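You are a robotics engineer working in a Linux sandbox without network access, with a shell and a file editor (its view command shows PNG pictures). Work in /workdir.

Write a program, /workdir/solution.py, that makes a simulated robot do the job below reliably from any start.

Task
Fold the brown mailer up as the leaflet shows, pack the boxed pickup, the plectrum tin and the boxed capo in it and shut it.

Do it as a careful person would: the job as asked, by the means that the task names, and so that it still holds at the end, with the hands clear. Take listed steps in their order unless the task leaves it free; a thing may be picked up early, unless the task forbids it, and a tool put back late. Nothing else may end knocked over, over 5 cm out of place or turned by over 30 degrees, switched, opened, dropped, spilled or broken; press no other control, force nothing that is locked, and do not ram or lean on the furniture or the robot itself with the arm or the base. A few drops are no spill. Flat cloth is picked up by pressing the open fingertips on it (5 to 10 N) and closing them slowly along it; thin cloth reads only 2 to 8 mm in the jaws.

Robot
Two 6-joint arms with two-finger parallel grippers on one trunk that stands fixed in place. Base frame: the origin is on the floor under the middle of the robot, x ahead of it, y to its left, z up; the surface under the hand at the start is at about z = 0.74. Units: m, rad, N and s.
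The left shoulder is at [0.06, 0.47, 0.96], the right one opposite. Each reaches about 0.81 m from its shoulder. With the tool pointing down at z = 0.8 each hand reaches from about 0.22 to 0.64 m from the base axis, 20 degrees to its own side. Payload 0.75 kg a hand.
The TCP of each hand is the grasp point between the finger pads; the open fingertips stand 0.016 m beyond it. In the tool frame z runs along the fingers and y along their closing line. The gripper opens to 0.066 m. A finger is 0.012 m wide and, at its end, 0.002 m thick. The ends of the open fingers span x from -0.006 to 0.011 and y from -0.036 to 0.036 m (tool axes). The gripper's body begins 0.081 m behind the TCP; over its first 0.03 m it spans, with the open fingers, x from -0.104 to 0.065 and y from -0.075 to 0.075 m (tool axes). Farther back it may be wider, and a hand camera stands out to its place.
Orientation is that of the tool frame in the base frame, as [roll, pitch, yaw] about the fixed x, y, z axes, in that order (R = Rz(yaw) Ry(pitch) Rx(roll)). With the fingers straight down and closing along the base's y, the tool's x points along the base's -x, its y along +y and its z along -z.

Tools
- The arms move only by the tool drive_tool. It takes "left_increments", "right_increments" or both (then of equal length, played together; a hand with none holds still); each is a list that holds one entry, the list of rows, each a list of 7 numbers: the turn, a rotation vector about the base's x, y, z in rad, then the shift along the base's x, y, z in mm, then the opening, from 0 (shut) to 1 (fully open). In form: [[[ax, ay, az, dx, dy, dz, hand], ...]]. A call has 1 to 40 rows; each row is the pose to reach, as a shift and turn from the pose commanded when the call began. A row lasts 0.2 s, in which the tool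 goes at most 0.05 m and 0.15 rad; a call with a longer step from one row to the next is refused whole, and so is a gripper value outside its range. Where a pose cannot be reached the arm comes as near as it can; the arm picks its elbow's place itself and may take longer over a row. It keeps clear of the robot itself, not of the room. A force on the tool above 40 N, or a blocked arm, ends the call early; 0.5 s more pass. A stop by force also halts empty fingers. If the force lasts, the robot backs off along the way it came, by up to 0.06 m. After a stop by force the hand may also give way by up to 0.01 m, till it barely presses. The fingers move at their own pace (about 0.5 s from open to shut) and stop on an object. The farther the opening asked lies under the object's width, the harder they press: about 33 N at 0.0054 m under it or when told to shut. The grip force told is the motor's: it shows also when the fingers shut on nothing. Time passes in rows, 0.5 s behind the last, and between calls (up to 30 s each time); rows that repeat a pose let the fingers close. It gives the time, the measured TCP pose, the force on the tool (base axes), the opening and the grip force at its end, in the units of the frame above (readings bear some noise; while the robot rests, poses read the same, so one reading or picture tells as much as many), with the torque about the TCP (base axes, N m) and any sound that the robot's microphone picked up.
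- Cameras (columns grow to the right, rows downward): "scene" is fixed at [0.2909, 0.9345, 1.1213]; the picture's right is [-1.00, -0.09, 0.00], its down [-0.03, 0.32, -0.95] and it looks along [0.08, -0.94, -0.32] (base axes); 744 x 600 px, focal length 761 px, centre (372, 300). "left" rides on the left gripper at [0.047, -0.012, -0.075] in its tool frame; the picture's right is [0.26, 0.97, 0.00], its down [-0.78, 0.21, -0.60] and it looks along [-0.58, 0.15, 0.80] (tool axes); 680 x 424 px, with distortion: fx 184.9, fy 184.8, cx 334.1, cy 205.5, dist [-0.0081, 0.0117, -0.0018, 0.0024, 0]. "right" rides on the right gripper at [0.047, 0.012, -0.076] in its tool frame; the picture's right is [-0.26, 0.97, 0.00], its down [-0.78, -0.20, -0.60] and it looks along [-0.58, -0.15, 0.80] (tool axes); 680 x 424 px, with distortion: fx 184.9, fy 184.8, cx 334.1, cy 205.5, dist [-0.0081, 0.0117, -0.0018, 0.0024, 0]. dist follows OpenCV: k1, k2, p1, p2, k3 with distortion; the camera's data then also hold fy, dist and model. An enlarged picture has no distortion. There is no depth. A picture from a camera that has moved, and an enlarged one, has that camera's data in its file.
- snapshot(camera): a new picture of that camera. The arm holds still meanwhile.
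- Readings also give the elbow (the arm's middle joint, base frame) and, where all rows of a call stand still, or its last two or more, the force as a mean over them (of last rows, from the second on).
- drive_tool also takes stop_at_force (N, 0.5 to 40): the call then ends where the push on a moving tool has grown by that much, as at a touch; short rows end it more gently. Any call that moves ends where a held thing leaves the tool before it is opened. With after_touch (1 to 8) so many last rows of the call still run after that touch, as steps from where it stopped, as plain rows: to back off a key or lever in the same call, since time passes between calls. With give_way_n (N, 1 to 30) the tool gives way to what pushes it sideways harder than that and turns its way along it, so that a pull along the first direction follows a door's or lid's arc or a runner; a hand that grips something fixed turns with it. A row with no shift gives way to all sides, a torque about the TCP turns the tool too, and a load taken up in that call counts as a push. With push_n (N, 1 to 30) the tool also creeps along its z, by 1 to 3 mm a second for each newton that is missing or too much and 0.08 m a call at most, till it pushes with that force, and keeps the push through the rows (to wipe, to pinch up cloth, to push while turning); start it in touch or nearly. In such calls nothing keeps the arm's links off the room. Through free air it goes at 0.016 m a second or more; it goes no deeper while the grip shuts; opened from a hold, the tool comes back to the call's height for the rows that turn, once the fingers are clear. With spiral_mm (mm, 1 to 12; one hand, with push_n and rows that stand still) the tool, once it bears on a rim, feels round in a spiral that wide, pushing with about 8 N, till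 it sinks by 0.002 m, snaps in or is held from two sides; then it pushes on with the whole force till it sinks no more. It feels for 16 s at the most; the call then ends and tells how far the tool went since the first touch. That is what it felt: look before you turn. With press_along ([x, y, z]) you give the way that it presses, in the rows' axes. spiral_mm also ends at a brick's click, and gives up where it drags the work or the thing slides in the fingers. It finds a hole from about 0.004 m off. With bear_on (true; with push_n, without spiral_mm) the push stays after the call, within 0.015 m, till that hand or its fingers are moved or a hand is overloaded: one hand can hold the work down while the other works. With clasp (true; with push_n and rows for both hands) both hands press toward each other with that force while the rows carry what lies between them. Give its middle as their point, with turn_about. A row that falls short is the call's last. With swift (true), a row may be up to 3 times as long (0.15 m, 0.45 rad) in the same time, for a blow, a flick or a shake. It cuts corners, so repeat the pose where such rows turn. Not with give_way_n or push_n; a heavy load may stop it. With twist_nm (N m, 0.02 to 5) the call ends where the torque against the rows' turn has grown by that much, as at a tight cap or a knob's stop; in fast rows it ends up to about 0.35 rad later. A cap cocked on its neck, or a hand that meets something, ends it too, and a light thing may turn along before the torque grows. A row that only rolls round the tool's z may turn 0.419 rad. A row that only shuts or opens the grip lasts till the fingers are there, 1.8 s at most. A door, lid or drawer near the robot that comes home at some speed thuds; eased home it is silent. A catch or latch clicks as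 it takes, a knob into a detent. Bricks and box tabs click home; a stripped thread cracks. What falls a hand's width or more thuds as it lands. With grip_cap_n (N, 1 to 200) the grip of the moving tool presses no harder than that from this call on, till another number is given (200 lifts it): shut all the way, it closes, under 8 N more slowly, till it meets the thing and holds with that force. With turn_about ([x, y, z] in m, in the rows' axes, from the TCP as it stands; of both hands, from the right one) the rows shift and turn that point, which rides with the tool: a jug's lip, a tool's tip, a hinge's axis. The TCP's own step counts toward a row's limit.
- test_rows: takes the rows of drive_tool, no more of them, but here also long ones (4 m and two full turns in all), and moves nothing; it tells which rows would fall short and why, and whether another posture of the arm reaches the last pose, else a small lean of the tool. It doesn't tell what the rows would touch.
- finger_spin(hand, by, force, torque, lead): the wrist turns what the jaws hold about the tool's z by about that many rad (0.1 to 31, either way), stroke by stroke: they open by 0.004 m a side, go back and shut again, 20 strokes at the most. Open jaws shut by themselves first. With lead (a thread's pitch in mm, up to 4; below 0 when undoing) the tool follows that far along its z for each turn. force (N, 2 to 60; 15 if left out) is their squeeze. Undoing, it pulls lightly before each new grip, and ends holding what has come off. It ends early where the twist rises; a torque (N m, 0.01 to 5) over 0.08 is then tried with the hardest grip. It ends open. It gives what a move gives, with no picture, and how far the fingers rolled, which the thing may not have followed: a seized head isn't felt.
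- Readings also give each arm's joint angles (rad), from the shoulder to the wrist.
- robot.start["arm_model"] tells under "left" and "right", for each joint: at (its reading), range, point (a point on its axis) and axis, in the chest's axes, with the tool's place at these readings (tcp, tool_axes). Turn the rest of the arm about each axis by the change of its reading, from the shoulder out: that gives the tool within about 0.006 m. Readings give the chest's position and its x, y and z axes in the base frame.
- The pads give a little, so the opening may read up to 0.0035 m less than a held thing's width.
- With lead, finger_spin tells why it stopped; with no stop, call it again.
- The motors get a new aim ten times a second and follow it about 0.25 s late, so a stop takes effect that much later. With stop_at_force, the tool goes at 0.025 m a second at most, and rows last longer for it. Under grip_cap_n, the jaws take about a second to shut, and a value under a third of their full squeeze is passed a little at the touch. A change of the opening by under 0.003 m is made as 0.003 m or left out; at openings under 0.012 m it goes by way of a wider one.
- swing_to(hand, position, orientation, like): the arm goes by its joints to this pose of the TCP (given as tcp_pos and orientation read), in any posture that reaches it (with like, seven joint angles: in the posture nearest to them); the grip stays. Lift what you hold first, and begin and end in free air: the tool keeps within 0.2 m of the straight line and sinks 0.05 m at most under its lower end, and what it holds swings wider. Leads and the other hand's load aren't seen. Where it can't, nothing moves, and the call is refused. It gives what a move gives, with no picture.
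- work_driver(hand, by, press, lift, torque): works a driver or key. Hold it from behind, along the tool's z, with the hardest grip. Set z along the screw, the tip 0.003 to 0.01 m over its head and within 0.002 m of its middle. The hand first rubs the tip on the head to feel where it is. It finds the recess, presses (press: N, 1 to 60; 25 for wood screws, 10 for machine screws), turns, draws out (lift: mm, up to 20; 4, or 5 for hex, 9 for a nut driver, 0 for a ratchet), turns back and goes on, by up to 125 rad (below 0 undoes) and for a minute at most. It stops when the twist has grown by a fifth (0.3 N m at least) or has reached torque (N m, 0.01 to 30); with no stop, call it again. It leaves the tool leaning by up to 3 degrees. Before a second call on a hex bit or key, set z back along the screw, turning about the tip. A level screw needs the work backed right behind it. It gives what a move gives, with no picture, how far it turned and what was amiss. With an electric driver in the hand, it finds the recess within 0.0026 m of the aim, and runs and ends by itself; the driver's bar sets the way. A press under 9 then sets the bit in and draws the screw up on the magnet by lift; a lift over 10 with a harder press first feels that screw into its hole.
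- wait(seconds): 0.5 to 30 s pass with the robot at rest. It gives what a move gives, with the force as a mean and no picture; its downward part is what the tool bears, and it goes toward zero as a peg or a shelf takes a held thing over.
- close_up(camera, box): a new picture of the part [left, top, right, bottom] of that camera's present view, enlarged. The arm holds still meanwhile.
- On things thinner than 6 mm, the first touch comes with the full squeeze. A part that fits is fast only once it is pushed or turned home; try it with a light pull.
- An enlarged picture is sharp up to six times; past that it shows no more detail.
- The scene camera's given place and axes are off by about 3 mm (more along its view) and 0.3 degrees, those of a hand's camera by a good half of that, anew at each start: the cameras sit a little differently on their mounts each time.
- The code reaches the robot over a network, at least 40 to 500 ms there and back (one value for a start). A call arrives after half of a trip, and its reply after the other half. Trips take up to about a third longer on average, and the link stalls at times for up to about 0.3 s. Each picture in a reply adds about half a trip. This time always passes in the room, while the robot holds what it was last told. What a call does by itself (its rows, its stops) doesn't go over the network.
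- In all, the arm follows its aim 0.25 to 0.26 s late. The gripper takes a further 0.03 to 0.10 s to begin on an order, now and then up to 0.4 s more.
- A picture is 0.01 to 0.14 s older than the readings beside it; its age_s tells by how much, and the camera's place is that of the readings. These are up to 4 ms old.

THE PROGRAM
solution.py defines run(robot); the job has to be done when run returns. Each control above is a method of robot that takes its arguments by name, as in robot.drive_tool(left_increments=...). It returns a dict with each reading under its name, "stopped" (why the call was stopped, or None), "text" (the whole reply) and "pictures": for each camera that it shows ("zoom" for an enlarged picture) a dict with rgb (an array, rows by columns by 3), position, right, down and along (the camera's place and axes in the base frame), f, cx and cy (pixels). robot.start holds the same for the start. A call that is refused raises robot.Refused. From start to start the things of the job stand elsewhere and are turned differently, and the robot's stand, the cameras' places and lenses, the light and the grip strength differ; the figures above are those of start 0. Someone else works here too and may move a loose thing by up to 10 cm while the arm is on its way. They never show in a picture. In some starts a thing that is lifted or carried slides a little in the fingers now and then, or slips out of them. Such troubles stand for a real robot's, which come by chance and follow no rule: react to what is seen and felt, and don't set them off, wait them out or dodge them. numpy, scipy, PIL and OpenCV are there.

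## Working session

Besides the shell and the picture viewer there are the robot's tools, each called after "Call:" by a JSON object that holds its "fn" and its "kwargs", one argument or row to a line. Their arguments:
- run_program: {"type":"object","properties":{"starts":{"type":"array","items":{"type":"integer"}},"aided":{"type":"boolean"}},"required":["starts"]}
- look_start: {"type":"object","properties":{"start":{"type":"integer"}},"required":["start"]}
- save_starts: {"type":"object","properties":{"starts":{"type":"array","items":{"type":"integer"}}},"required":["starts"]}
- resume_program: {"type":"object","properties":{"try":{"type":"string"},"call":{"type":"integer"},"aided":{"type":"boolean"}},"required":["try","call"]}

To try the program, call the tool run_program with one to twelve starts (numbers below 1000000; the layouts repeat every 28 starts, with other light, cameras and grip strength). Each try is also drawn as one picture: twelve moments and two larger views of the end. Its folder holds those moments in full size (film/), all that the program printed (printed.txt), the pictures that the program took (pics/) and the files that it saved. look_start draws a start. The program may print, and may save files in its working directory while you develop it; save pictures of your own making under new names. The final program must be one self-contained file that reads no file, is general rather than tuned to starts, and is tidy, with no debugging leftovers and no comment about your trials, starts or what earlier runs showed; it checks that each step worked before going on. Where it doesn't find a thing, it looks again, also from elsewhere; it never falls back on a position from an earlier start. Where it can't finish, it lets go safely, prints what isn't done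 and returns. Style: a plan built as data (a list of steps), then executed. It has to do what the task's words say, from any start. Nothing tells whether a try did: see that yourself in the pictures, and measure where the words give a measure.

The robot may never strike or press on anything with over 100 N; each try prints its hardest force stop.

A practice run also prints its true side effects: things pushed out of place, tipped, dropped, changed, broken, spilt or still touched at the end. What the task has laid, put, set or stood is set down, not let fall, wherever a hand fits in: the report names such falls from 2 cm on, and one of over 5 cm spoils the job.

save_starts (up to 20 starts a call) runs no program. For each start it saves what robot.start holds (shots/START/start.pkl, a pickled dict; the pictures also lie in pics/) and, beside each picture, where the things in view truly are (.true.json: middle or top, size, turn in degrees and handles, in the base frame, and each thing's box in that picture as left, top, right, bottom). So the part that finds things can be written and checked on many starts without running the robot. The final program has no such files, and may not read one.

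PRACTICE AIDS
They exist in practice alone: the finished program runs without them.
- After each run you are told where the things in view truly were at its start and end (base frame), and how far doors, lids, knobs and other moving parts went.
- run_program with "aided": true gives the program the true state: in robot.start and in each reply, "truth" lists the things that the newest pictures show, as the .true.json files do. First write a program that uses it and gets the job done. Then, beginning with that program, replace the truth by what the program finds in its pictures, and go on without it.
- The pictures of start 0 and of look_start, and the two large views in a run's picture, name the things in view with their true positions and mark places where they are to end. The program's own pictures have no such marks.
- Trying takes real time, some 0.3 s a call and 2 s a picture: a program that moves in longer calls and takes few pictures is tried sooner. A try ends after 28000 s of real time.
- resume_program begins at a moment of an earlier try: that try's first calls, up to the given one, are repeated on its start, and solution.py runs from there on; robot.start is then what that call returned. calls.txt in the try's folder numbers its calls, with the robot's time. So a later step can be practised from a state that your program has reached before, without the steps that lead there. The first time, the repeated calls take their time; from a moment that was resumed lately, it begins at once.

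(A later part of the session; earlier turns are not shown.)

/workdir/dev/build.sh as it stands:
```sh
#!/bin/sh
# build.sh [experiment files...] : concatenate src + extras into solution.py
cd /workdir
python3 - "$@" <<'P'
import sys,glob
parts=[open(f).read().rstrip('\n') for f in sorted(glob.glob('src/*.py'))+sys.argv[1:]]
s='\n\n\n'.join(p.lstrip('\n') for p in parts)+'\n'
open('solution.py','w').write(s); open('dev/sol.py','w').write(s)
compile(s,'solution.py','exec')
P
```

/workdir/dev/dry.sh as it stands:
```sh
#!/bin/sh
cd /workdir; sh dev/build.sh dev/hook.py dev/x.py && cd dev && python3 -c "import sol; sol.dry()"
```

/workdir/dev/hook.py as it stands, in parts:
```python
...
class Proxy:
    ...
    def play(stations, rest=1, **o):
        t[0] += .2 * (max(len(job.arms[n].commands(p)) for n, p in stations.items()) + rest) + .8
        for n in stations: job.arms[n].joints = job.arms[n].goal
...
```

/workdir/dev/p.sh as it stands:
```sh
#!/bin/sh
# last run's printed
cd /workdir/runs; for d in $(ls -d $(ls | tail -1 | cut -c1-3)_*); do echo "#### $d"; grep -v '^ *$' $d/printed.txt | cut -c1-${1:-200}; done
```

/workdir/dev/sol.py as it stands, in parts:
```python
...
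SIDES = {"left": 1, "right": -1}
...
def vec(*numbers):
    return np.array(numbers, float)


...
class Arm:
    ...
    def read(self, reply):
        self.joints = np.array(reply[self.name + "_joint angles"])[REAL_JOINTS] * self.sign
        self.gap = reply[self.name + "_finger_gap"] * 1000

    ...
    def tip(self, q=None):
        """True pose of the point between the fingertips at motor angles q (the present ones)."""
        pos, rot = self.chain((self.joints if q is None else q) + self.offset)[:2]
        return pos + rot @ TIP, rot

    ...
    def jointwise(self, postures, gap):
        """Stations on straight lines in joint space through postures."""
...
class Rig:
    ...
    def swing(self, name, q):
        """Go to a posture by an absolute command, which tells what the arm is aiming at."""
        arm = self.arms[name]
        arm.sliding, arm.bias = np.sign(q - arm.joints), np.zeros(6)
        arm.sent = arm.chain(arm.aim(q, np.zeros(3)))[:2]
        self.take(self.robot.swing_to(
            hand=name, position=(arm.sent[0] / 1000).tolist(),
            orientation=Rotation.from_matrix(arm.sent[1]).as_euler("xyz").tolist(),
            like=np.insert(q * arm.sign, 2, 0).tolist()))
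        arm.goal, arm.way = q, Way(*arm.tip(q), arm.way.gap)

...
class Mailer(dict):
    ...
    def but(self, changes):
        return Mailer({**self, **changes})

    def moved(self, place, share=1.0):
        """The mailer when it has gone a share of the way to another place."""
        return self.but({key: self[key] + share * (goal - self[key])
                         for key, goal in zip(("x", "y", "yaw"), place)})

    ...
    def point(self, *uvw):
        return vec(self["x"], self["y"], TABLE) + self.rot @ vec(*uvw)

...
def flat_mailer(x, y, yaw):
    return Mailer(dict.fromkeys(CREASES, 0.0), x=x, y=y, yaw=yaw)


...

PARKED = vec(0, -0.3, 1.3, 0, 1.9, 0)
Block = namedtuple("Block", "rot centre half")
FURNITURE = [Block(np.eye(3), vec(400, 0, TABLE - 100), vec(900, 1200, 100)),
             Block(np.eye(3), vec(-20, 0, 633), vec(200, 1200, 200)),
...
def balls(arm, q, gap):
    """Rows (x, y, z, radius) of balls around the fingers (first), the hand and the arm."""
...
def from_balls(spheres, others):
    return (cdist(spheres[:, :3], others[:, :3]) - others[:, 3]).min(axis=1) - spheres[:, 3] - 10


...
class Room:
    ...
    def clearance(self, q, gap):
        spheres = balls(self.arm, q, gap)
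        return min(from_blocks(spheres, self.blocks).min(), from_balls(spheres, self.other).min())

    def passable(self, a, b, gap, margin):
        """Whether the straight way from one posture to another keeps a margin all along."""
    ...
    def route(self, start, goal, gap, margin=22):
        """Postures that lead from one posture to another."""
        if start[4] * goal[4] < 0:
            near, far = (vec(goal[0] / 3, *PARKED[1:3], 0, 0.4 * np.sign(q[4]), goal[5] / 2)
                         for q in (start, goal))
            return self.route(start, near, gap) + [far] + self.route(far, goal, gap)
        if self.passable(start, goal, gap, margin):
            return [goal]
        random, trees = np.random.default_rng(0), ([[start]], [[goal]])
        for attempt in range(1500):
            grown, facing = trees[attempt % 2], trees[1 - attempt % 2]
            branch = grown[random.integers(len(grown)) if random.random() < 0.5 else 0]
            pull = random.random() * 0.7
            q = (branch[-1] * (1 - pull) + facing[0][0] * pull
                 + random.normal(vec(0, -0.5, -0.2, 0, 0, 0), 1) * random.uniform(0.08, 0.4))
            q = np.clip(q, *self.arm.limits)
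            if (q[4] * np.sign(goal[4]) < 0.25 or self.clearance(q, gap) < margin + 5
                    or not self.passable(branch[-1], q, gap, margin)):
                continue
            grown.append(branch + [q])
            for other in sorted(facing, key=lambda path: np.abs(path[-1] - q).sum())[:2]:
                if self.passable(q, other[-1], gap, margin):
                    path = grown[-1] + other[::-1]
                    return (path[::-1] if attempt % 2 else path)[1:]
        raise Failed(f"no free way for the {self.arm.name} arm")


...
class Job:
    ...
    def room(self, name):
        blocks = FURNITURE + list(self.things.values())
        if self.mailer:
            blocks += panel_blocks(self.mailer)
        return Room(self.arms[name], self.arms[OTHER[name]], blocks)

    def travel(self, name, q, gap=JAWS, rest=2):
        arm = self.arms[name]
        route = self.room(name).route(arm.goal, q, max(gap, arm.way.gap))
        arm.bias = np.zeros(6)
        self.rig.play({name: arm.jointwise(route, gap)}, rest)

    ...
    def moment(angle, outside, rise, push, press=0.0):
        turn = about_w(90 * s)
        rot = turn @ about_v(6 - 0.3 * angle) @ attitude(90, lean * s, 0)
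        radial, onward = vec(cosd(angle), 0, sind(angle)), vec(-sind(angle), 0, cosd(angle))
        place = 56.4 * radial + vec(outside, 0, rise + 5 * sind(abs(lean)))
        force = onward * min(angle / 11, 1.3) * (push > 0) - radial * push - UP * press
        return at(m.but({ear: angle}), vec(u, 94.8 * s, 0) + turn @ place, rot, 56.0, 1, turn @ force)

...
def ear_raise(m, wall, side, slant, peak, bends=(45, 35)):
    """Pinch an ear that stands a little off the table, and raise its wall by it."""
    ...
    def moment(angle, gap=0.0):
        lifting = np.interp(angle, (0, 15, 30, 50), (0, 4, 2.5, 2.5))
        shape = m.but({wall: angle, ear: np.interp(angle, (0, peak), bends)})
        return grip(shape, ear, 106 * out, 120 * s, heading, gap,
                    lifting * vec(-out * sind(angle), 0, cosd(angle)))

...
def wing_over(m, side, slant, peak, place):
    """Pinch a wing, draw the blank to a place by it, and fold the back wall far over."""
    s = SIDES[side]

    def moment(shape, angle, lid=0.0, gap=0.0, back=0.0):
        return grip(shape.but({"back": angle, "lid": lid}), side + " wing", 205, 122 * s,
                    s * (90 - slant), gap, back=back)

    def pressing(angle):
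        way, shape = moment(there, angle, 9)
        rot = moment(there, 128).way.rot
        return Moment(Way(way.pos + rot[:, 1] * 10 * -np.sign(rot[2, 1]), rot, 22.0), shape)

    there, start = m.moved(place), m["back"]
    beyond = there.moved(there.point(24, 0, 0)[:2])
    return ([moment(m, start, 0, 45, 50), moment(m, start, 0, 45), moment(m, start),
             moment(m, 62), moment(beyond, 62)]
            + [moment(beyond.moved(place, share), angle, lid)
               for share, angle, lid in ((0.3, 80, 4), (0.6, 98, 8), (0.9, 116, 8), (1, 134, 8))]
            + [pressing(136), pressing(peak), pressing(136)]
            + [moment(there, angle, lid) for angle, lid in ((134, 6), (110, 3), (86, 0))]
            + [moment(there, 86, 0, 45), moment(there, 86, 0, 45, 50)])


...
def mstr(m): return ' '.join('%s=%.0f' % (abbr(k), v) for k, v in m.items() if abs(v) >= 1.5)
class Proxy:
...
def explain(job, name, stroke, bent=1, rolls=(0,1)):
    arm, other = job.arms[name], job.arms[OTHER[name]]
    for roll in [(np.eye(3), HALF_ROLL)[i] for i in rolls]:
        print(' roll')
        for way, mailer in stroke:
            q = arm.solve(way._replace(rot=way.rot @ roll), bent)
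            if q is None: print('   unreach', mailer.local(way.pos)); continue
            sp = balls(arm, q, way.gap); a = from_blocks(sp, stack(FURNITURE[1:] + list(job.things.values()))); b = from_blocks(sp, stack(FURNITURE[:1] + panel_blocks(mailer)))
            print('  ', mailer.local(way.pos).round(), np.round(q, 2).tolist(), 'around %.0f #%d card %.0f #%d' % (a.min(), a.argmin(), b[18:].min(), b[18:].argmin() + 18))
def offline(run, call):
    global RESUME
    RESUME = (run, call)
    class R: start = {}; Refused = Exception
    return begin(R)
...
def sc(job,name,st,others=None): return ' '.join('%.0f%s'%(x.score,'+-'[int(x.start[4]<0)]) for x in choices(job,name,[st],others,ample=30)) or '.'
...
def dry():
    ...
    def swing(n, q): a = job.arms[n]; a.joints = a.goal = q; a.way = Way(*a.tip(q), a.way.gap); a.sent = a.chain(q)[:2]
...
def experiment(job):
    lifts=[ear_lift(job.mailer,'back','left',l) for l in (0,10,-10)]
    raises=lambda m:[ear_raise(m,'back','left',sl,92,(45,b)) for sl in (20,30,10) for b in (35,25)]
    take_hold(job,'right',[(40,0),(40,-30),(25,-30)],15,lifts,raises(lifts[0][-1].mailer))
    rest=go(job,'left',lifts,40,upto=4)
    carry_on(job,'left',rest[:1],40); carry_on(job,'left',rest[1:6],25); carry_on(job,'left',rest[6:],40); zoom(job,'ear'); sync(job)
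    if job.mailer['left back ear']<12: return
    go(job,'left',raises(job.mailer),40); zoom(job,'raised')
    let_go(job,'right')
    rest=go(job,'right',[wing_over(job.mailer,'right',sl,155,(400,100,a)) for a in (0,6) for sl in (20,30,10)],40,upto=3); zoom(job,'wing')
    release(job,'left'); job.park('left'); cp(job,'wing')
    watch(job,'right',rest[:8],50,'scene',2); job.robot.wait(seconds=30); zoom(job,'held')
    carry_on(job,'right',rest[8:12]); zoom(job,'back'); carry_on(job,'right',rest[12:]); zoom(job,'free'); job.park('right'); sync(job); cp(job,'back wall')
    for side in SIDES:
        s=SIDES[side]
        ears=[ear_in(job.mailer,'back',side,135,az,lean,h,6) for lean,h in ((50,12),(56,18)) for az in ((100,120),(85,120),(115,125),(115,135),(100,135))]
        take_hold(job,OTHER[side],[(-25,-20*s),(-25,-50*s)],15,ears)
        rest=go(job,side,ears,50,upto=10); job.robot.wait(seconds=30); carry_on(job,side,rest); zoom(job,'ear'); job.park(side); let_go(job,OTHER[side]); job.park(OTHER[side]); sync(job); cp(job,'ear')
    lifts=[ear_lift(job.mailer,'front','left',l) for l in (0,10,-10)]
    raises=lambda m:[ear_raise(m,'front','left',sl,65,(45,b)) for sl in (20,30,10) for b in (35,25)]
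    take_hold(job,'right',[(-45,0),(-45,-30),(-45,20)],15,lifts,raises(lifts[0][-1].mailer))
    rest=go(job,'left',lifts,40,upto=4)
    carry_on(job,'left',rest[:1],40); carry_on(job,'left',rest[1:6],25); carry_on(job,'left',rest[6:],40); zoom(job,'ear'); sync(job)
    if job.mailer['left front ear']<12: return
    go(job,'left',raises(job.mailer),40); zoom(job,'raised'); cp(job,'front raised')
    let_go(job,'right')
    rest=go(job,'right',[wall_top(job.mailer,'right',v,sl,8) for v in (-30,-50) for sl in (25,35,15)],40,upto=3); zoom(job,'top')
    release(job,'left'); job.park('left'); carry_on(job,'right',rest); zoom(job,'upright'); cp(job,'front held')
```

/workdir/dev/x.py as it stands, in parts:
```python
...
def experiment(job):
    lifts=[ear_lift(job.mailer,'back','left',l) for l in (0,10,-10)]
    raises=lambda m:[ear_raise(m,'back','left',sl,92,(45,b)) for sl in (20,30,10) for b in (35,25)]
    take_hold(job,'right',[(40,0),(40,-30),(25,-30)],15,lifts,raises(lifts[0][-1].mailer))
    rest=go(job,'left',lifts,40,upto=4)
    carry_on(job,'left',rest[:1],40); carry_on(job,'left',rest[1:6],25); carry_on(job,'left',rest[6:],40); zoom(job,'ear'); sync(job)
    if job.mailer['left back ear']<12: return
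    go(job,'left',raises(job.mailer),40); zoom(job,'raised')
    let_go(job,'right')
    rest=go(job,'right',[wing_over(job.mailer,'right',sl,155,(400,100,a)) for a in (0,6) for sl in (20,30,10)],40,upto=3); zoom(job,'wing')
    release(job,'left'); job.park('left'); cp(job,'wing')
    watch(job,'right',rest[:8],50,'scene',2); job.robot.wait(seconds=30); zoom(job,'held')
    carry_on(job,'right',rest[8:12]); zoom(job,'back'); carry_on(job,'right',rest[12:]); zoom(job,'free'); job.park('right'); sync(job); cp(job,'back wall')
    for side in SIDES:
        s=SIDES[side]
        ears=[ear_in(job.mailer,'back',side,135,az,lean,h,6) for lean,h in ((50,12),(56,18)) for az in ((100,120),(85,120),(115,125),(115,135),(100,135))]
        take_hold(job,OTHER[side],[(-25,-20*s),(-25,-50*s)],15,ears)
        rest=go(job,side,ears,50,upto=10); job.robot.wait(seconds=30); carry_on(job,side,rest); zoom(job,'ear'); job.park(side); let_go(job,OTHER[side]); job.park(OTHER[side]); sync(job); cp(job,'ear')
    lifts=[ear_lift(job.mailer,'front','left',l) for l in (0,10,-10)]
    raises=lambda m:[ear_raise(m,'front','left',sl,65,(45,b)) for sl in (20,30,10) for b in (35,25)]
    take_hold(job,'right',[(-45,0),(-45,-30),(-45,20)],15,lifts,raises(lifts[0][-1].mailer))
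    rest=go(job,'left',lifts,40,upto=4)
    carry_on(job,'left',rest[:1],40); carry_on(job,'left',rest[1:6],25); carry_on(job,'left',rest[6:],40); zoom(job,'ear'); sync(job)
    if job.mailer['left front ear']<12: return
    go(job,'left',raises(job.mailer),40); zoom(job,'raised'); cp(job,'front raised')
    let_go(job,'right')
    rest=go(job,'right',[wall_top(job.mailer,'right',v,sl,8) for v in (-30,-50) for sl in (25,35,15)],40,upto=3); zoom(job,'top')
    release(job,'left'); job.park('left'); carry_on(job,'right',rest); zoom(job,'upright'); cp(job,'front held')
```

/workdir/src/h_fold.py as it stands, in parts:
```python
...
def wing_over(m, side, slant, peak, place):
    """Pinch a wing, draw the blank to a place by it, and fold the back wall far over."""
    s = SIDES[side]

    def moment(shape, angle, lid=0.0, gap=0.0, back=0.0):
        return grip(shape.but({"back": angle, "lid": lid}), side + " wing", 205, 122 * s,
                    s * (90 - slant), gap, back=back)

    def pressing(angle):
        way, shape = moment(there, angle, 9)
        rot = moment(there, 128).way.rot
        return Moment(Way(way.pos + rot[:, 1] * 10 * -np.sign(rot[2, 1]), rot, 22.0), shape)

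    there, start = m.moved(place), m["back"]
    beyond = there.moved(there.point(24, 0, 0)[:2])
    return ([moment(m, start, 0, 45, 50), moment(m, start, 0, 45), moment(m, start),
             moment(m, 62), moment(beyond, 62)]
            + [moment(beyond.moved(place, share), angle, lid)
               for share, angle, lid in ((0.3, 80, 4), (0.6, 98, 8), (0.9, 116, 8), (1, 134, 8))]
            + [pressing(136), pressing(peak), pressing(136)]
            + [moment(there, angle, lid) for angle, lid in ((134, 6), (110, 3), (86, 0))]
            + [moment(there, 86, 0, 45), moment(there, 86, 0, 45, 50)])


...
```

```bash
cd /workdir; cat > /tmp/t.py <<'P'
import sys; sys.path.insert(0,'/workdir/dev')
from sol import *
job=offline('044_start2',54); print(mstr(job.mailer))
m=job.mailer
explain(job,'left',ear_raise(m.but({'left back ear':22}),'back','left',20,92,(45,35)),1)
explain(job,'right',wing_over(m.but({'back':92}),'right',20,155,(400,100,0)),1)
for yaw in (-10,0,10):
  job.mailer=m=flat_mailer(315,100,yaw)
  for sl in (15,25,35): print(yaw,sl,[sc(job,'left',ear_raise(m.but({'left back ear':22}),'back','left',sl,p,(45,b))) for p in (80,92) for b in (35,20,10)])
P
python3 /tmp/t.py
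```

```text
x=316 y=106 yaw=5
 roll
   [106. 143.  44.] [-0.13, 0.64, 1.83, -1.0, 1.13, -2.61] around 85 #38 card 48 #18
   [106. 143.  21.] [-0.13, 0.7, 1.82, -1.02, 1.1, -2.56] around 85 #38 card 25 #18
   [106. 109.  19.] [-0.21, 0.72, 1.78, -1.06, 1.08, -2.61] around 85 #38 card 23 #18
   [106. 113.  19.] [-0.2, 0.72, 1.78, -1.05, 1.08, -2.61] around 85 #38 card 23 #18
   [ 96. 113.  34.] [-0.24, 0.52, 2.09, -1.35, 0.77, -2.09] around 85 #38 card 44 #18
   [ 81. 114.  45.] [-0.31, 0.43, 2.35, -1.99, 0.65, -1.24] around 60 #24 card 46 #24
   [ 63. 115.  48.] [-0.39, 0.48, 2.55, -2.61, 0.92, -0.4] around 40 #24 card 5 #24
   [ 46. 115.  45.] [-0.48, 0.72, 2.62, -2.87, 1.42, 0.12] around 1 #27 card -36 #24
 roll
   [106. 143.  44.] [-0.13, 0.66, 1.8, -0.99, 1.14, 0.52] around 85 #38 card 46 #21
   [106. 143.  21.] [-0.13, 0.72, 1.79, -1.01, 1.11, 0.56] around 85 #38 card 23 #21
   [106. 109.  19.] [-0.21, 0.74, 1.75, -1.05, 1.09, 0.52] around 85 #38 card 21 #21
   [106. 113.  19.] [-0.2, 0.74, 1.75, -1.05, 1.09, 0.52] around 85 #38 card 21 #21
   [ 96. 113.  34.] [-0.24, 0.53, 2.06, -1.33, 0.78, 1.03] around 85 #38 card 45 #21
   [ 81. 114.  45.] [-0.3, 0.42, 2.33, -1.95, 0.64, 1.87] around 85 #38 card 46 #20
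   [ 63. 115.  48.] [-0.39, 0.46, 2.54, -2.59, 0.89, 2.72] around 72 #27 card 38 #22
   unreach [ 45.5 115.4  45.3]
 roll
   [  56. -169.  162.] [0.54, 0.48, 1.9, 1.68, 0.99, -2.37] around 85 #38 card 97 #19
   [  56. -122.  145.] [0.64, 0.58, 1.8, 1.75, 0.92, -2.37] around 85 #38 card 50 #19
   [  56. -122.  145.] [0.64, 0.58, 1.8, 1.75, 0.92, -2.37] around 85 #38 card 50 #19
   [ 129. -122.  128.] [0.53, 0.89, 1.27, 1.47, 1.17, -1.58] around 85 #38 card 50 #20
   [ 129. -122.  128.] [0.42, 1.15, 0.74, 1.35, 1.23, -1.29] around 47 #18 card 50 #20
   [  81. -122.  143.] [0.49, 0.81, 1.34, 1.51, 1.0, -1.94] around 85 #38 card 50 #20
   [  32. -122.  141.] [0.59, 0.63, 1.73, 1.85, 0.85, -2.64] around 85 #38 card 50 #19
   [ -10. -122.  125.] [0.69, 0.57, 1.98, 2.25, 0.86, 2.98] around 85 #38 card 50 #19
   [ -45. -122.   97.] [0.8, 0.65, 2.11, 2.59, 1.03, 2.4] around 75 #24 card 49 #21
   [ -57. -122.   86.] [0.8, 0.64, 2.11, 2.5, 0.97, 2.68] around 66 #22 card 50 #20
   [ -80. -122.   45.] [0.85, 0.76, 2.13, 2.61, 1.08, 2.58] around 43 #21 card 14 #21
   [ -57. -122.   86.] [0.8, 0.64, 2.11, 2.5, 0.97, 2.68] around 66 #22 card 50 #20
   [ -43. -122.   99.] [0.79, 0.64, 2.11, 2.57, 1.01, 2.45] around 76 #22 card 50 #20
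   [   9. -122.  135.] [0.65, 0.58, 1.88, 2.04, 0.83, -2.93] around 85 #38 card 50 #19
   [  72. -122.  144.] [0.52, 0.73, 1.49, 1.58, 0.96, -2.06] around 85 #38 card 50 #19
   [  72. -122.  144.] [0.52, 0.73, 1.49, 1.58, 0.96, -2.06] around 85 #38 card 50 #19
   [  73. -169.  162.] [0.43, 0.64, 1.6, 1.54, 1.03, -2.08] around 85 #38 card 97 #19
 roll
   [  56. -169.  162.] [0.54, 0.5, 1.91, 1.69, 0.99, 0.75] around 60 #24 card 84 #24
   [  56. -122.  145.] [0.64, 0.59, 1.8, 1.76, 0.92, 0.75] around 56 #24 card 40 #22
   [  56. -122.  145.] [0.64, 0.59, 1.8, 1.76, 0.92, 0.75] around 56 #24 card 40 #22
   [ 129. -122.  128.] [0.52, 0.89, 1.3, 1.48, 1.16, 1.53] around 56 #24 card 40 #22
   [ 129. -122.  128.] [0.42, 1.14, 0.78, 1.36, 1.23, 1.82] around 47 #21 card 40 #22
   [  81. -122.  143.] [0.49, 0.82, 1.35, 1.52, 1.0, 1.18] around 65 #24 card 40 #22
   [  32. -122.  141.] [0.58, 0.64, 1.73, 1.85, 0.85, 0.49] around 61 #24 card 40 #22
   [ -10. -122.  125.] [0.68, 0.59, 1.97, 2.25, 0.87, -0.16] around 41 #24 card 40 #22
   [ -45. -122.   97.] [0.78, 0.66, 2.1, 2.58, 1.03, -0.74] around 22 #24 card 35 #24
   [ -57. -122.   86.] [0.78, 0.66, 2.1, 2.49, 0.98, -0.46] around 8 #24 card 17 #24
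   [ -80. -122.   45.] [0.83, 0.78, 2.12, 2.6, 1.08, -0.56] around -15 #24 card -24 #24
   [ -57. -122.   86.] [0.78, 0.66, 2.1, 2.49, 0.98, -0.46] around 8 #24 card 17 #24
   [ -43. -122.   99.] [0.78, 0.65, 2.1, 2.55, 1.01, -0.69] around 23 #24 card 36 #24
   [   9. -122.  135.] [0.64, 0.59, 1.88, 2.04, 0.84, 0.2] around 48 #24 card 40 #22
   [  72. -122.  144.] [0.52, 0.74, 1.5, 1.59, 0.97, 1.06] around 63 #24 card 40 #22
   [  72. -122.  144.] [0.52, 0.74, 1.5, 1.59, 0.97, 1.06] around 63 #24 card 40 #22
   [  73. -169.  162.] [0.43, 0.65, 1.61, 1.55, 1.03, 1.04] around 62 #24 card 84 #24
-10 15 ['13- 12+', '14+ 7-', '11+ 4-', '-3-', '-2-', '6+ -1-']
-10 25 ['23+ 16- 2+ -4-', '23+ 16-', '23+ 16-', '16-', '16- 7+', '23+ 16-']
-10 35 ['8+ 5+ -1- -4-', '8+ 5+ -1- -4-', '8+ 1+ -1- -6-', '8+ 3+ -4- -6-', '8+ 5+ -1- -4-', '8+ 1+ -1- -6-']
0 15 ['13-', '11+ 8-', '11+ 4-', '-3-', '-2-', '-1-']
0 25 ['16- 13+ 2+ -4-', '23+ 16-', '23+ 16-', '16-', '16-', '16- 1+']
0 35 ['19+ 17+ 13- 9-', '16+ 10- 6+ -1-', '10+ 5- 1+ -6-', '9- 8+', '12+ 5+ -1- -5-', '10+ 5- 1+ -6-']
10 15 ['4-', '8-', '4- 3+', '.', '-1-', '-1-']
10 25 ['17- 2+ 2+ -6-', '17- 11+', '21+ 17-', '3-', '17-', '17-']
10 35 ['19+ 17+ 10- 9-', '16+ 10- 6+ -1-', '10+ 5- 1+ -6-', '10-', '12+ -1-', '10+ -6-']
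```

```bash
cd /workdir; python3 - <<'P'
s=open('/workdir/src/d_room.py').read()
a=s.index('        if start[4] * goal[4] < 0:'); b=s.index('        if self.passable(start, goal, gap, margin):')
s=s[:a]+s[b:]
s=s.replace("PARKED = vec(0, -0.3, 1.3, 0, 1.9, 0)\n","PARKED = vec(0, -0.3, 1.3, 0, 1.9, 0)\nREARED = {1: vec(0, -0.3, 1.9, 0, 0.4, 0), -1: vec(0, -0.3, 1.9, 0, -0.4, 0)}\n")
open('/workdir/src/d_room.py','w').write(s)
s=open('/workdir/src/f_job.py').read()
s=s.replace('''        arm = self.arms[name]
        route = self.room''','''        arm = self.arms[name]
        if arm.goal[4] * q[4] < 0:
            self.travel(name, REARED[np.sign(arm.goal[4])], arm.way.gap, rest=0)
            self.rig.swing(name, REARED[np.sign(q[4])])
        route = self.room''')
open('/workdir/src/f_job.py','w').write(s)
s=open('/workdir/src/h_fold.py').read()
s=s.replace("moment(m, 62), moment(beyond, 62)]","moment(m, 58), moment(beyond, 58)]").replace("((0.3, 80, 4), (0.6, 98, 8), (0.9, 116, 8), (1, 134, 8))","((0.4, 78, 7), (0.8, 97, 9), (1, 116, 9), (1, 134, 8))")
open('/workdir/src/h_fold.py','w').write(s)
P
sed -i "s/ear_raise(m,'back','left',sl,92,(45,b)) for sl in (20,30,10) for b in (35,25)/ear_raise(m,'back','left',sl,80,(45,b)) for sl in (25,32,18) for b in (20,30)/" dev/x.py; sh dev/dry.sh; cd dev; python3 -c "
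from sol import *
job=offline('044_start2',54)
for n in SIDES:
  for q in [PARKED]+list(REARED.values()): print(n,job.arms[n].tip(q)[0],job.room(n).clearance(q,66))"
```

```text
  * left 15 at [ 82. 128.   3.] lean 6 az 90 close 90 cam [-1.  0.  0.] q345 [-0.2  0.7 -0.5]
  * left 15 at [106. 109.  20.] lean 50 az 57 close 90 cam [-0.9  0.3  0.3] q345 [-0.9  1.2  0.5]
  right 7 at [40.  0.  6.] lean 42 az -147 close 123 cam [-0.6 -0.4 -0.7] q345 [-0.8  0.5  1.2]
  left 14 at [ 82. 128.   4.] lean 12 az 31 close 90 cam [-1.   0.   0.2] q345 [-0.3  0.9 -0.4]
  left 15 at [106. 109.  20.] lean 50 az 57 close 90 cam [-0.9  0.3  0.3] q345 [-0.9  1.2  0.5]
last):
  File "/workdir/dev/sol.py", line 1251, in dry
    try: experiment(job)
         ~~~~~~~~~~^^^^^
  File "/workdir/dev/sol.py", line 1269, in experiment
    rest=go(job,'right',[wing_over(job.mailer,'right',sl,155,(400,100,a)) for a in (0,6) for sl in (20,30,10)],40,upto=3); zoom(job,'wing')
  File "/workdir/dev/sol.py", line 1228, in go
    c=best_choice(job,name,strokes); get_ready(job,c)
  File "/workdir/dev/sol.py", line 1256, in best_choice
    c = _best(job, name, strokes, *w); print('  *' if len(w) == 1 else ' ', desc(job, c)); return c
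  File "/workdir/dev/sol.py", line 885, in best_choice
    raise Failed(f"no room for the {name} hand")
sol.Failed: no room for the right hand

cpu 0 s, robot 59 s
left [ 328.   478.4 1214.5] 85.0
left [ 523.1  465.2 1157.8] 85.0
left [ 533.5  452.4 1325. ] 85.0
right [ 329.5 -468.3 1215.8] 85.0
right [ 523.5 -465.1 1161.9] 85.0
right [ 531.4 -463.8 1329.8] 85.0
```

```bash
cd /workdir; python3 - <<'P'
s=open('/workdir/dev/hook.py').read()
s=s.replace("""'around %.0f #%d card %.0f #%d' % (a.min(), a.argmin(), b[18:].min(), b[18:].argmin() + 18))""","""'around %.0f #%d card %.0f #%d' % (a.min(), a.argmin(), b[18:].min(), b[18:].argmin() + 18), 'other %.0f' % from_balls(sp, balls(other, other.goal, other.way.gap)).min())""")
open('/workdir/dev/hook.py','w').write(s)
P
sh dev/build.sh dev/hook.py dev/x.py; cd dev; python3 -c "
from sol import *
job=dry()
explain(job,'right',wing_over(job.mailer,'right',20,155,(400,100,0)),-1)" | tail -40
```

```text
    raise Failed(f"no room for the {name} hand")
sol.Failed: no room for the right hand

cpu 0 s, robot 59 s
 roll
   [  89. -169.  159.] [0.49, 0.6, 1.7, -1.6, -1.08, 1.1] around 85 #38 card 97 #19 other 298
   [  86. -122.  143.] [0.59, 0.68, 1.61, -1.54, -1.01, 1.11] around 85 #38 card 50 #19 other 248
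   [  86. -122.  143.] [0.59, 0.68, 1.61, -1.54, -1.01, 1.11] around 85 #38 card 50 #19 other 248
   [ 138. -122.  123.] [0.52, 0.94, 1.19, -1.69, -1.2, 1.65] around 85 #38 card 50 #20 other 252
   unreach [ 137.5 -122.   123. ]
   [  83. -122.  143.] [0.5, 0.8, 1.35, -1.62, -0.99, 1.18] around 85 #38 card 50 #19 other 286
   [  33. -122.  141.] [0.59, 0.62, 1.75, -1.28, -0.85, 0.5] around 85 #38 card 50 #19 other 264
   [ -11. -122.  124.] [0.7, 0.57, 1.99, -0.87, -0.86, -0.19] around 85 #38 card 50 #20 other 250
   [ -45. -122.   97.] [0.8, 0.65, 2.11, -0.55, -1.03, -0.74] around 75 #24 card 49 #21 other 243
   [ -57. -122.   86.] [0.8, 0.64, 2.11, -0.64, -0.98, -0.46] around 66 #22 card 50 #20 other 242
   [ -80. -122.   45.] [0.85, 0.76, 2.13, -0.53, -1.08, -0.56] around 43 #21 card 14 #21 other 241
   [ -57. -122.   86.] [0.8, 0.64, 2.11, -0.64, -0.98, -0.46] around 66 #22 card 50 #20 other 242
   [ -43. -122.   99.] [0.79, 0.64, 2.11, -0.57, -1.01, -0.69] around 76 #22 card 50 #20 other 244
   [   9. -122.  135.] [0.65, 0.58, 1.88, -1.1, -0.83, 0.21] around 85 #38 card 50 #19 other 256
   [  72. -122.  144.] [0.52, 0.73, 1.49, -1.56, -0.96, 1.08] around 85 #38 card 50 #20 other 276
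   [  72. -122.  144.] [0.52, 0.73, 1.49, -1.56, -0.96, 1.08] around 85 #38 card 50 #20 other 269
   [  73. -169.  162.] [0.43, 0.64, 1.6, -1.6, -1.03, 1.06] around 85 #38 card 97 #19 other 318
 roll
   [  89. -169.  159.] [0.49, 0.61, 1.71, -1.59, -1.08, -2.06] around 60 #24 card 83 #24 other 298
   [  86. -122.  143.] [0.59, 0.69, 1.62, -1.53, -1.01, -2.05] around 57 #24 card 40 #22 other 248
   [  86. -122.  143.] [0.59, 0.69, 1.62, -1.53, -1.01, -2.05] around 57 #24 card 40 #22 other 248
   [ 138. -122.  123.] [0.51, 0.94, 1.22, -1.68, -1.2, -1.51] around 54 #24 card 40 #22 other 252
   unreach [ 137.5 -122.   123. ]
   [  83. -122.  143.] [0.49, 0.81, 1.36, -1.61, -1.0, -1.99] around 64 #24 card 40 #22 other 286
   [  33. -122.  141.] [0.59, 0.63, 1.74, -1.28, -0.85, -2.66] around 61 #24 card 40 #22 other 264
   [ -11. -122.  124.] [0.69, 0.59, 1.99, -0.87, -0.87, 2.94] around 40 #24 card 40 #22 other 251
   [ -45. -122.   97.] [0.78, 0.66, 2.1, -0.57, -1.04, 2.41] around 22 #24 card 35 #24 other 243
   [ -57. -122.   86.] [0.78, 0.66, 2.1, -0.65, -0.99, 2.68] around 8 #24 card 17 #24 other 243
   [ -80. -122.   45.] [0.83, 0.78, 2.12, -0.55, -1.09, 2.58] around -15 #24 card -24 #24 other 241
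   [ -57. -122.   86.] [0.78, 0.66, 2.1, -0.65, -0.99, 2.68] around 8 #24 card 17 #24 other 243
   [ -43. -122.   99.] [0.78, 0.65, 2.1, -0.59, -1.02, 2.46] around 23 #24 card 36 #24 other 244
   [   9. -122.  135.] [0.64, 0.59, 1.88, -1.1, -0.84, -2.94] around 48 #24 card 40 #22 other 256
   [  72. -122.  144.] [0.52, 0.74, 1.5, -1.55, -0.97, -2.08] around 63 #24 card 40 #22 other 276
   [  72. -122.  144.] [0.52, 0.74, 1.5, -1.55, -0.97, -2.08] around 63 #24 card 40 #22 other 269
   [  73. -169.  162.] [0.43, 0.65, 1.61, -1.59, -1.04, -2.1] around 62 #24 card 84 #24 other 318
```

```bash
cd /workdir; python3 - <<'P'
s=open('/workdir/src/h_fold.py').read()
s=s.replace('''    there, start = m.moved(place), m["back"]
    beyond = there.moved(there.point(24, 0, 0)[:2])
''','''    end, start = m.moved(place), m["back"]
    there, beyond = (end.moved(end.point(u, 0, 0)[:2]) for u in (-35, -12))
''').replace("beyond.moved(place, share)","beyond.moved((there[\"x\"], there[\"y\"]), share)")
s=s.replace('''((134, 6), (110, 3), (86, 0))]
            + [moment(there, 86, 0, 45), moment(there, 86, 0, 45, 50)])''','''((134, 6), (110, 3), (86, 0))]
            + [moment(end, 86), moment(end, 86, 0, 45), moment(end, 86, 0, 45, 50)])''')
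open('/workdir/src/h_fold.py','w').write(s)
P
sed -i 's/rest\[8:12\]/rest[8:13]/; s/rest\[12:\]/rest[13:]/' dev/x.py; sh dev/dry.sh
```

```text
  * left 15 at [ 82. 128.   3.] lean 6 az 90 close 90 cam [-1.  0.  0.] q345 [-0.2  0.7 -0.5]
  * left 15 at [106. 109.  20.] lean 50 az 57 close 90 cam [-0.9  0.3  0.3] q345 [-0.9  1.2  0.5]
  right 7 at [40.  0.  6.] lean 42 az -147 close 123 cam [-0.6 -0.4 -0.7] q345 [-0.8  0.5  1.2]
  left 14 at [ 82. 128.   4.] lean 12 az 31 close 90 cam [-1.   0.   0.2] q345 [-0.3  0.9 -0.4]
  left 15 at [106. 109.  20.] lean 50 az 57 close 90 cam [-0.9  0.3  0.3] q345 [-0.9  1.2  0.5]
  right 6 at [  86. -122.  143.] lean 70 az -86 close 180 cam [-0.2 -0.3 -0.9] q345 [-1.6 -1.1  1.1]
== wing t=102 back=80 LBE=20 x=316 y=106 yaw=5
== back wall t=138 back=86 LBE=20 x=400 y=100
  * left 9 at [ 74. 139.  18.] lean 56 az 100 close 10 cam [-0.1  0.6 -0.8] q345 [-1.5  1.   2.5]
  right 8 at [-25. -20.   5.] lean 30 az -120 close 150 cam [-0.4 -0.8 -0.5] q345 [ 0.   0.5 -0. ]
  left 9 at [ 74. 139.  18.] lean 56 az 100 close 10 cam [-0.1  0.6 -0.8] q345 [-1.5  1.   2.5]
== ear t=197 back=86 LBE=81 x=400 y=100
  * right 7 at [  74. -139.   18.] lean 56 az -100 close 170 cam [-0.1 -0.6 -0.8] q345 [ 1.6  0.7 -2.3]
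  left 7 at [-25.  20.   5.] lean 30 az -178 close -88 cam [0.9 0.  0.5] q345 [0.8 0.6 1.4]
  right 7 at [  74. -139.   18.] lean 56 az -100 close 170 cam [-0.1 -0.6 -0.8] q345 [ 1.6  0.7 -2.3]
== ear t=270 back=86 LBE=81 RBE=81 x=400 y=100
  * left 15 at [-82. 128.   3.] lean 6 az 90 close 90 cam [-1.  0.  0.] q345 [-0.2  0.6 -0.6]
  * left 13 at [-106.  109.   19.] lean 48 az 117 close 90 cam [-0.9 -0.2 -0.2] q345 [-2.5  0.7  1.8]
  right 6 at [-45. -30.   5.] lean 30 az -69 close 21 cam [-0.3  0.8  0.5] q345 [0.6 0.9 1.8]
  left 15 at [-82. 128.   3.] lean 6 az 90 close 90 cam [-1.  0.  0.] q345 [-0.2  0.6 -0.6]
  left 13 at [-106.  109.   19.] lean 48 az 117 close 90 cam [-0.9 -0.2 -0.2] q345 [-2.5  0.7  1.8]
== front raised t=331 front=65 back=86 LFE=35 LBE=81 RBE=81 x=400 y=100
  right 14 at [-78. -30.  36.] lean 29 az -148 close 180 cam [ 0.1 -1.  -0.2] q345 [-0.5  0.7 -0.1]
== front held t=376 front=90 back=86 LFE=35 LBE=81 RBE=81 x=400 y=100
cpu 4 s, robot 376 s
```

Call:
{"fn": "resume_program", "kwargs": {
  "try": "044_start2",
  "call": 54,
  "aided": true
}}

```text
start 2: the program ran to its end; ended at 196 s after 18 calls; force stops 0; side effects: wj order board was pushed out of place; wj box left back ear is still touched; picture: runs/048_start2/film.png
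truly, at the start (base frame, m): brown mailer middle [0.307, 0.152, 0.741], turned -79.0 degrees; boxed pickup middle [0.437, -0.263, 0.758], turned -101.0 degrees; brown mailer inside top [0.311, 0.153, 0.743], turned -79.0 degrees; plectrum tin middle [0.358, -0.243, 0.756], turned -110.0 degrees; boxed capo middle [0.282, -0.224, 0.756], turned -99.0 degrees; brown mailer back wall middle [0.402, 0.17, 0.741], turned to -0.0 degrees (shut 90.0, open 0.0); brown mailer right outer wall middle [0.331, 0.021, 0.741], turned to 0.0 degrees (shut 90.0, open 0.0); brown mailer right back ear middle [0.423, 0.049, 0.741], turned to 0.0 degrees (shut 90.0, open 0.0); brown mailer right wall top middle [0.338, -0.018, 0.741], turned to 0.0 degrees (shut 90.0, open 0.0); brown mailer front wall middle [0.212, 0.135, 0.741], turned to 0.0 degrees (shut 90.0, open 0.0); brown mailer right front ear middle [0.235, 0.014, 0.741], turned to -0.0 degrees (shut 90.0, open 0.0); brown mailer right inner wall middle [0.345, -0.055, 0.741], turned to 0.0 degrees (shut 90.0, open 0.0); brown mailer lid middle [0.496, 0.188, 0.741], turned to -0.0 degrees (shut 90.0, open 0.0); brown mailer right lid wing middle [0.517, 0.076, 0.741], turned to 0.0 degrees (shut 90.0, open 0.0); brown mailer left outer wall middle [0.282, 0.284, 0.741], turned to 0.0 degrees (shut 90.0, open 0.0); brown mailer left back ear middle [0.378, 0.29, 0.741], turned to 0.0 degrees (shut 90.0, open 0.0)
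truly, at the end (base frame, m): brown mailer middle [0.313, 0.1, 0.742], turned -86.0 degrees; boxed pickup middle [0.606, -0.309, 0.754], turned -102.0 degrees; brown mailer inside top [0.317, 0.101, 0.743], turned -86.0 degrees; plectrum tin middle [0.456, -0.271, 0.756], turned -110.0 degrees; boxed capo middle [0.382, -0.253, 0.756], turned -99.0 degrees; brown mailer left back ear middle [0.363, 0.226, 0.777], turned to 19.1 degrees (shut 90.0, open 0.0); brown mailer left outer wall middle [0.303, 0.234, 0.742], turned to 0.2 degrees (shut 90.0, open 0.0); brown mailer left lid wing middle [0.391, 0.22, 0.871], turned to 0.0 degrees (shut 90.0, open 0.0); brown mailer left wall top middle [0.3, 0.273, 0.742], turned to 0.0 degrees (shut 90.0, open 0.0); brown mailer left inner wall middle [0.297, 0.311, 0.742], turned to -0.0 degrees (shut 90.0, open 0.0); brown mailer back wall middle [0.381, 0.106, 0.777], turned to 79.1 degrees (shut 90.0, open 0.0); brown mailer lid middle [0.399, 0.107, 0.871], turned to -0.1 degrees (shut 90.0, open 0.0); brown mailer left front ear middle [0.209, 0.216, 0.742], turned to 0.2 degrees (shut 90.0, open 0.0); brown mailer front wall middle [0.217, 0.093, 0.742], turned to 0.3 degrees (shut 90.0, open 0.0); brown mailer tuck flap middle [0.416, 0.109, 0.961], turned to 0.0 degrees (shut 90.0, open 0.0); brown mailer right back ear middle [0.39, -0.017, 0.776], turned to 0.0 degrees (shut 90.0, open 0.0)
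truly, parts that move: brown mailer back wall turns from 90 (shut) to 0 (open) degrees: -0 at the start, -0 to 79.7 on the way, 79.1 at the end; brown mailer right outer wall turns from 90 (shut) to 0 (open) degrees: 0 at the start, 0 to 0 on the way, -0 at the end; brown mailer right back ear turns from 90 (shut) to 0 (open) degrees: 0 at the start, 0 to 0 on the way, 0 at the end; brown mailer right wall top turns from 90 (shut) to 0 (open) degrees: 0 at the start, 0 to 0.1 on the way, 0.1 at the end; brown mailer front wall turns from 90 (shut) to 0 (open) degrees: 0 at the start, 0 to 0.3 on the way, 0.3 at the end; brown mailer right front ear turns from 90 (shut) to 0 (open) degrees: -0 at the start, -0 to -0 on the way, 0 at the end; brown mailer right inner wall turns from 90 (shut) to 0 (open) degrees: 0 at the start, 0 to 0 on the way, 0 at the end; brown mailer lid turns from 90 (shut) to 0 (open) degrees: -0 at the start, -0.1 to -0 on the way, -0.1 at the end
  * left 15 at [ 82. 128.   3.] lean 6 az 90 close 90 cam [-1.  0.  0.] q345 [-0.2  0.7 -0.5]
  * left 15 at [106. 109.  20.] lean 50 az 57 close 90 cam [-0.9  0.3  0.3] q345 [-0.9  1.2  0.5]
  right 7 at [40.  0.  6.] lean 42 az -147 close 123 cam [-0.6 -0.4 -0.7] q345 [-0.8  0.5  1.2]
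  left 14 at [ 82. 128.   4.] lean 12 az 31 close 90 cam [-1.   0.   0.2] q345 [-0.3  0.9 -0.4]
  64 ear T: x=321 y=104 yaw=4 LBE=21
  left 15 at [106. 109.  20.] lean 50 az 57 close 90 cam [-0.9  0.3  0.3] q345 [-0.9  1.3  0.5]
  68 raised T: x=320 y=104 yaw=5 back=80 LBE=20
  right 6 at [  86. -122.  143.] lean 70 az -86 close -180 cam [-0.2 -0.3 -0.9] q345 [-1.6 -1.1  1.1]
   ~~~~~~~~~~~~~~^^^^^^^^^^^^^^^^^^^^^^^^^^^^^
  File "solution.py", line 237, in swing
    self.take(self.robot.swing_to(
              ~~~~~~~~~~~~~~~~~~~^
        hand=name, position=(arm.sent[0] / 1000).tolist(),
        ^^^^^^^^^^^^^^^^^^^^^^^^^^^^^^^^^^^^^^^^^^^^^^^^^^
        orientation=Rotation.from_matrix(arm.sent[1]).as_euler("xyz").tolist(),
        ^^^^^^^^^^^^^^^^^^^^^^^^^^^^^^^^^^^^^^^^^^^^^^^^^^^^^^^^^^^^^^^^^^^^^^^
        like=np.insert(q * arm.sign, 2, 0).tolist()))
        ^^^^^^^^^^^^^^^^^^^^^^^^^^^^^^^^^^^^^^^^^^^^
  File "solution.py", line 1145, in g
    s.n += 1; r = f(**kw); s.fresh = set(); s.note(r)
                  ~^^^^^^
           ~~~~~~~~~~~~^^
Refused: it found no way there; nothing moved
```

```bash
cd /workdir; tail -8 runs/048_start2/calls.txt | cut -c1-200; cp dev/x.py dev/x_walls.py; cat > dev/x.py <<'P'
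RESUME = ('044_start2',54)
def experiment(job):
    a=job.arms['right']; np.set_printoptions(precision=2)
    job.travel('right',REARED[1]); print(a.joints)
    job.rig.play({'right':a.jointwise([REARED[-1]],66)}); print(a.joints)
    job.rig.play({'right':a.jointwise([vec(.3,0,1.9,-1.2,-1,1)],66)}); print(a.joints)
    job.rig.play({'right':a.jointwise([REARED[-1],REARED[1]],66)}); print(a.joints)
    for q in (vec(0.3,0,2,0,-.6,0),vec(0.3,0,2,0,.6,0),vec(.3,0,1.9,-1.2,-1,1)):
        try: job.rig.swing('right',q); print(a.joints)
        except job.robot.Refused as e: print(e)
HIDE=True
P
sh dev/build.sh dev/hook.py dev/x.py
```

```text
64 174.1 s close_up
65 177.4 s drive_tool
66 178.4 s drive_tool
67 183.9 s drive_tool
68 184.0 s close_up
69 186.7 s drive_tool
70 191.9 s drive_tool
71 195.6 s drive_tool
```

Call:
{"fn": "resume_program", "kwargs": {
  "try": "044_start2",
  "call": 54,
  "aided": true
}}

```text
start 2: the program ran to its end; ended at 165 s after 7 calls; force stops 0; side effects: wj order board was pushed out of place; picture: runs/049_start2/film.png
truly, at the start (base frame, m): brown mailer middle [0.307, 0.152, 0.741], turned -79.0 degrees; boxed pickup middle [0.437, -0.263, 0.758], turned -101.0 degrees; brown mailer inside top [0.311, 0.153, 0.743], turned -79.0 degrees; plectrum tin middle [0.358, -0.243, 0.756], turned -110.0 degrees; boxed capo middle [0.282, -0.224, 0.756], turned -99.0 degrees; brown mailer back wall middle [0.402, 0.17, 0.741], turned to -0.0 degrees (shut 90.0, open 0.0); brown mailer right outer wall middle [0.331, 0.021, 0.741], turned to 0.0 degrees (shut 90.0, open 0.0); brown mailer right back ear middle [0.423, 0.049, 0.741], turned to 0.0 degrees (shut 90.0, open 0.0); brown mailer right wall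 top middle [0.338, -0.018, 0.741], turned to 0.0 degrees (shut 90.0, open 0.0); brown mailer front wall middle [0.212, 0.135, 0.741], turned to 0.0 degrees (shut 90.0, open 0.0); brown mailer right front ear middle [0.235, 0.014, 0.741], turned to -0.0 degrees (shut 90.0, open 0.0); brown mailer right inner wall middle [0.345, -0.055, 0.741], turned to 0.0 degrees (shut 90.0, open 0.0); brown mailer lid middle [0.496, 0.188, 0.741], turned to -0.0 degrees (shut 90.0, open 0.0); brown mailer right lid wing middle [0.517, 0.076, 0.741], turned to 0.0 degrees (shut 90.0, open 0.0); brown mailer left outer wall middle [0.282, 0.284, 0.741], turned to 0.0 degrees (shut 90.0, open 0.0); brown mailer left back ear middle [0.378, 0.29, 0.741], turned to 0.0 degrees (shut 90.0, open 0.0)
truly, at the end (base frame, m): brown mailer middle [0.321, 0.104, 0.742], turned -85.0 degrees; boxed pickup middle [0.606, -0.309, 0.754], turned -102.0 degrees; brown mailer inside top [0.325, 0.104, 0.743], turned -85.0 degrees; plectrum tin middle [0.456, -0.271, 0.756], turned -110.0 degrees; boxed capo middle [0.382, -0.253, 0.756], turned -99.0 degrees; order board middle [0.466, -0.275, 0.744], turned -104.0 degrees
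truly, parts that move: brown mailer back wall turns from 90 (shut) to 0 (open) degrees: -0 at the start, -0 to -0 on the way, -0 at the end; brown mailer right outer wall turns from 90 (shut) to 0 (open) degrees: 0 at the start, 0 to 0 on the way, 0 at the end; brown mailer right back ear turns from 90 (shut) to 0 (open) degrees: 0 at the start, 0 to 0 on the way, 0 at the end; brown mailer right wall top turns from 90 (shut) to 0 (open) degrees: 0 at the start, 0 to 0.1 on the way, 0.1 at the end; brown mailer front wall turns from 90 (shut) to 0 (open) degrees: 0 at the start, 0 to 0 on the way, 0 at the end; brown mailer right front ear turns from 90 (shut) to 0 (open) degrees: -0 at the start, -0 to -0 on the way, -0 at the end; brown mailer right inner wall turns from 90 (shut) to 0 (open) degrees: 0 at the start, 0 to 0 on the way, -0 at the end; brown mailer lid turns from 90 (shut) to 0 (open) degrees: -0 at the start, -0 to -0 on the way, -0 at the end
[-0.   -0.31  1.9  -0.01  0.4   0.01]
[-0.   -0.31  1.9   0.01 -0.4  -0.02]
[ 0.3   0.    1.91 -1.2  -1.    1.  ]
[-0.   -0.31  1.91  0.01  0.4  -0.02]
it found no way there; nothing moved
[ 0.3  -0.    2.    0.    0.59 -0.  ]
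[ 0.3  0.   1.9 -1.2 -1.   1. ]
```

```bash
cd /workdir; sh dev/p.sh
```

```text
#### 049_start2
[-0.   -0.31  1.9  -0.01  0.4   0.01]
[-0.   -0.31  1.9   0.01 -0.4  -0.02]
[ 0.3   0.    1.91 -1.2  -1.    1.  ]
[-0.   -0.31  1.91  0.01  0.4  -0.02]
it found no way there; nothing moved
[ 0.3  -0.    2.    0.    0.59 -0.  ]
[ 0.3  0.   1.9 -1.2 -1.   1. ]
```

```bash
cd /workdir; python3 - <<'P'
s=open('/workdir/src/f_job.py').read()
s=s.replace("self.rig.swing(name, REARED[np.sign(q[4])])","self.rig.play({name: arm.jointwise([REARED[np.sign(q[4])]], arm.way.gap)}, 0)")
open('/workdir/src/f_job.py','w').write(s)
P
cp dev/x_walls.py dev/x.py; sh dev/dry.sh | tail -2
```

```text
== front held t=385 front=90 back=86 LFE=35 LBE=81 RBE=81 x=400 y=100
cpu 3 s, robot 385 s
```

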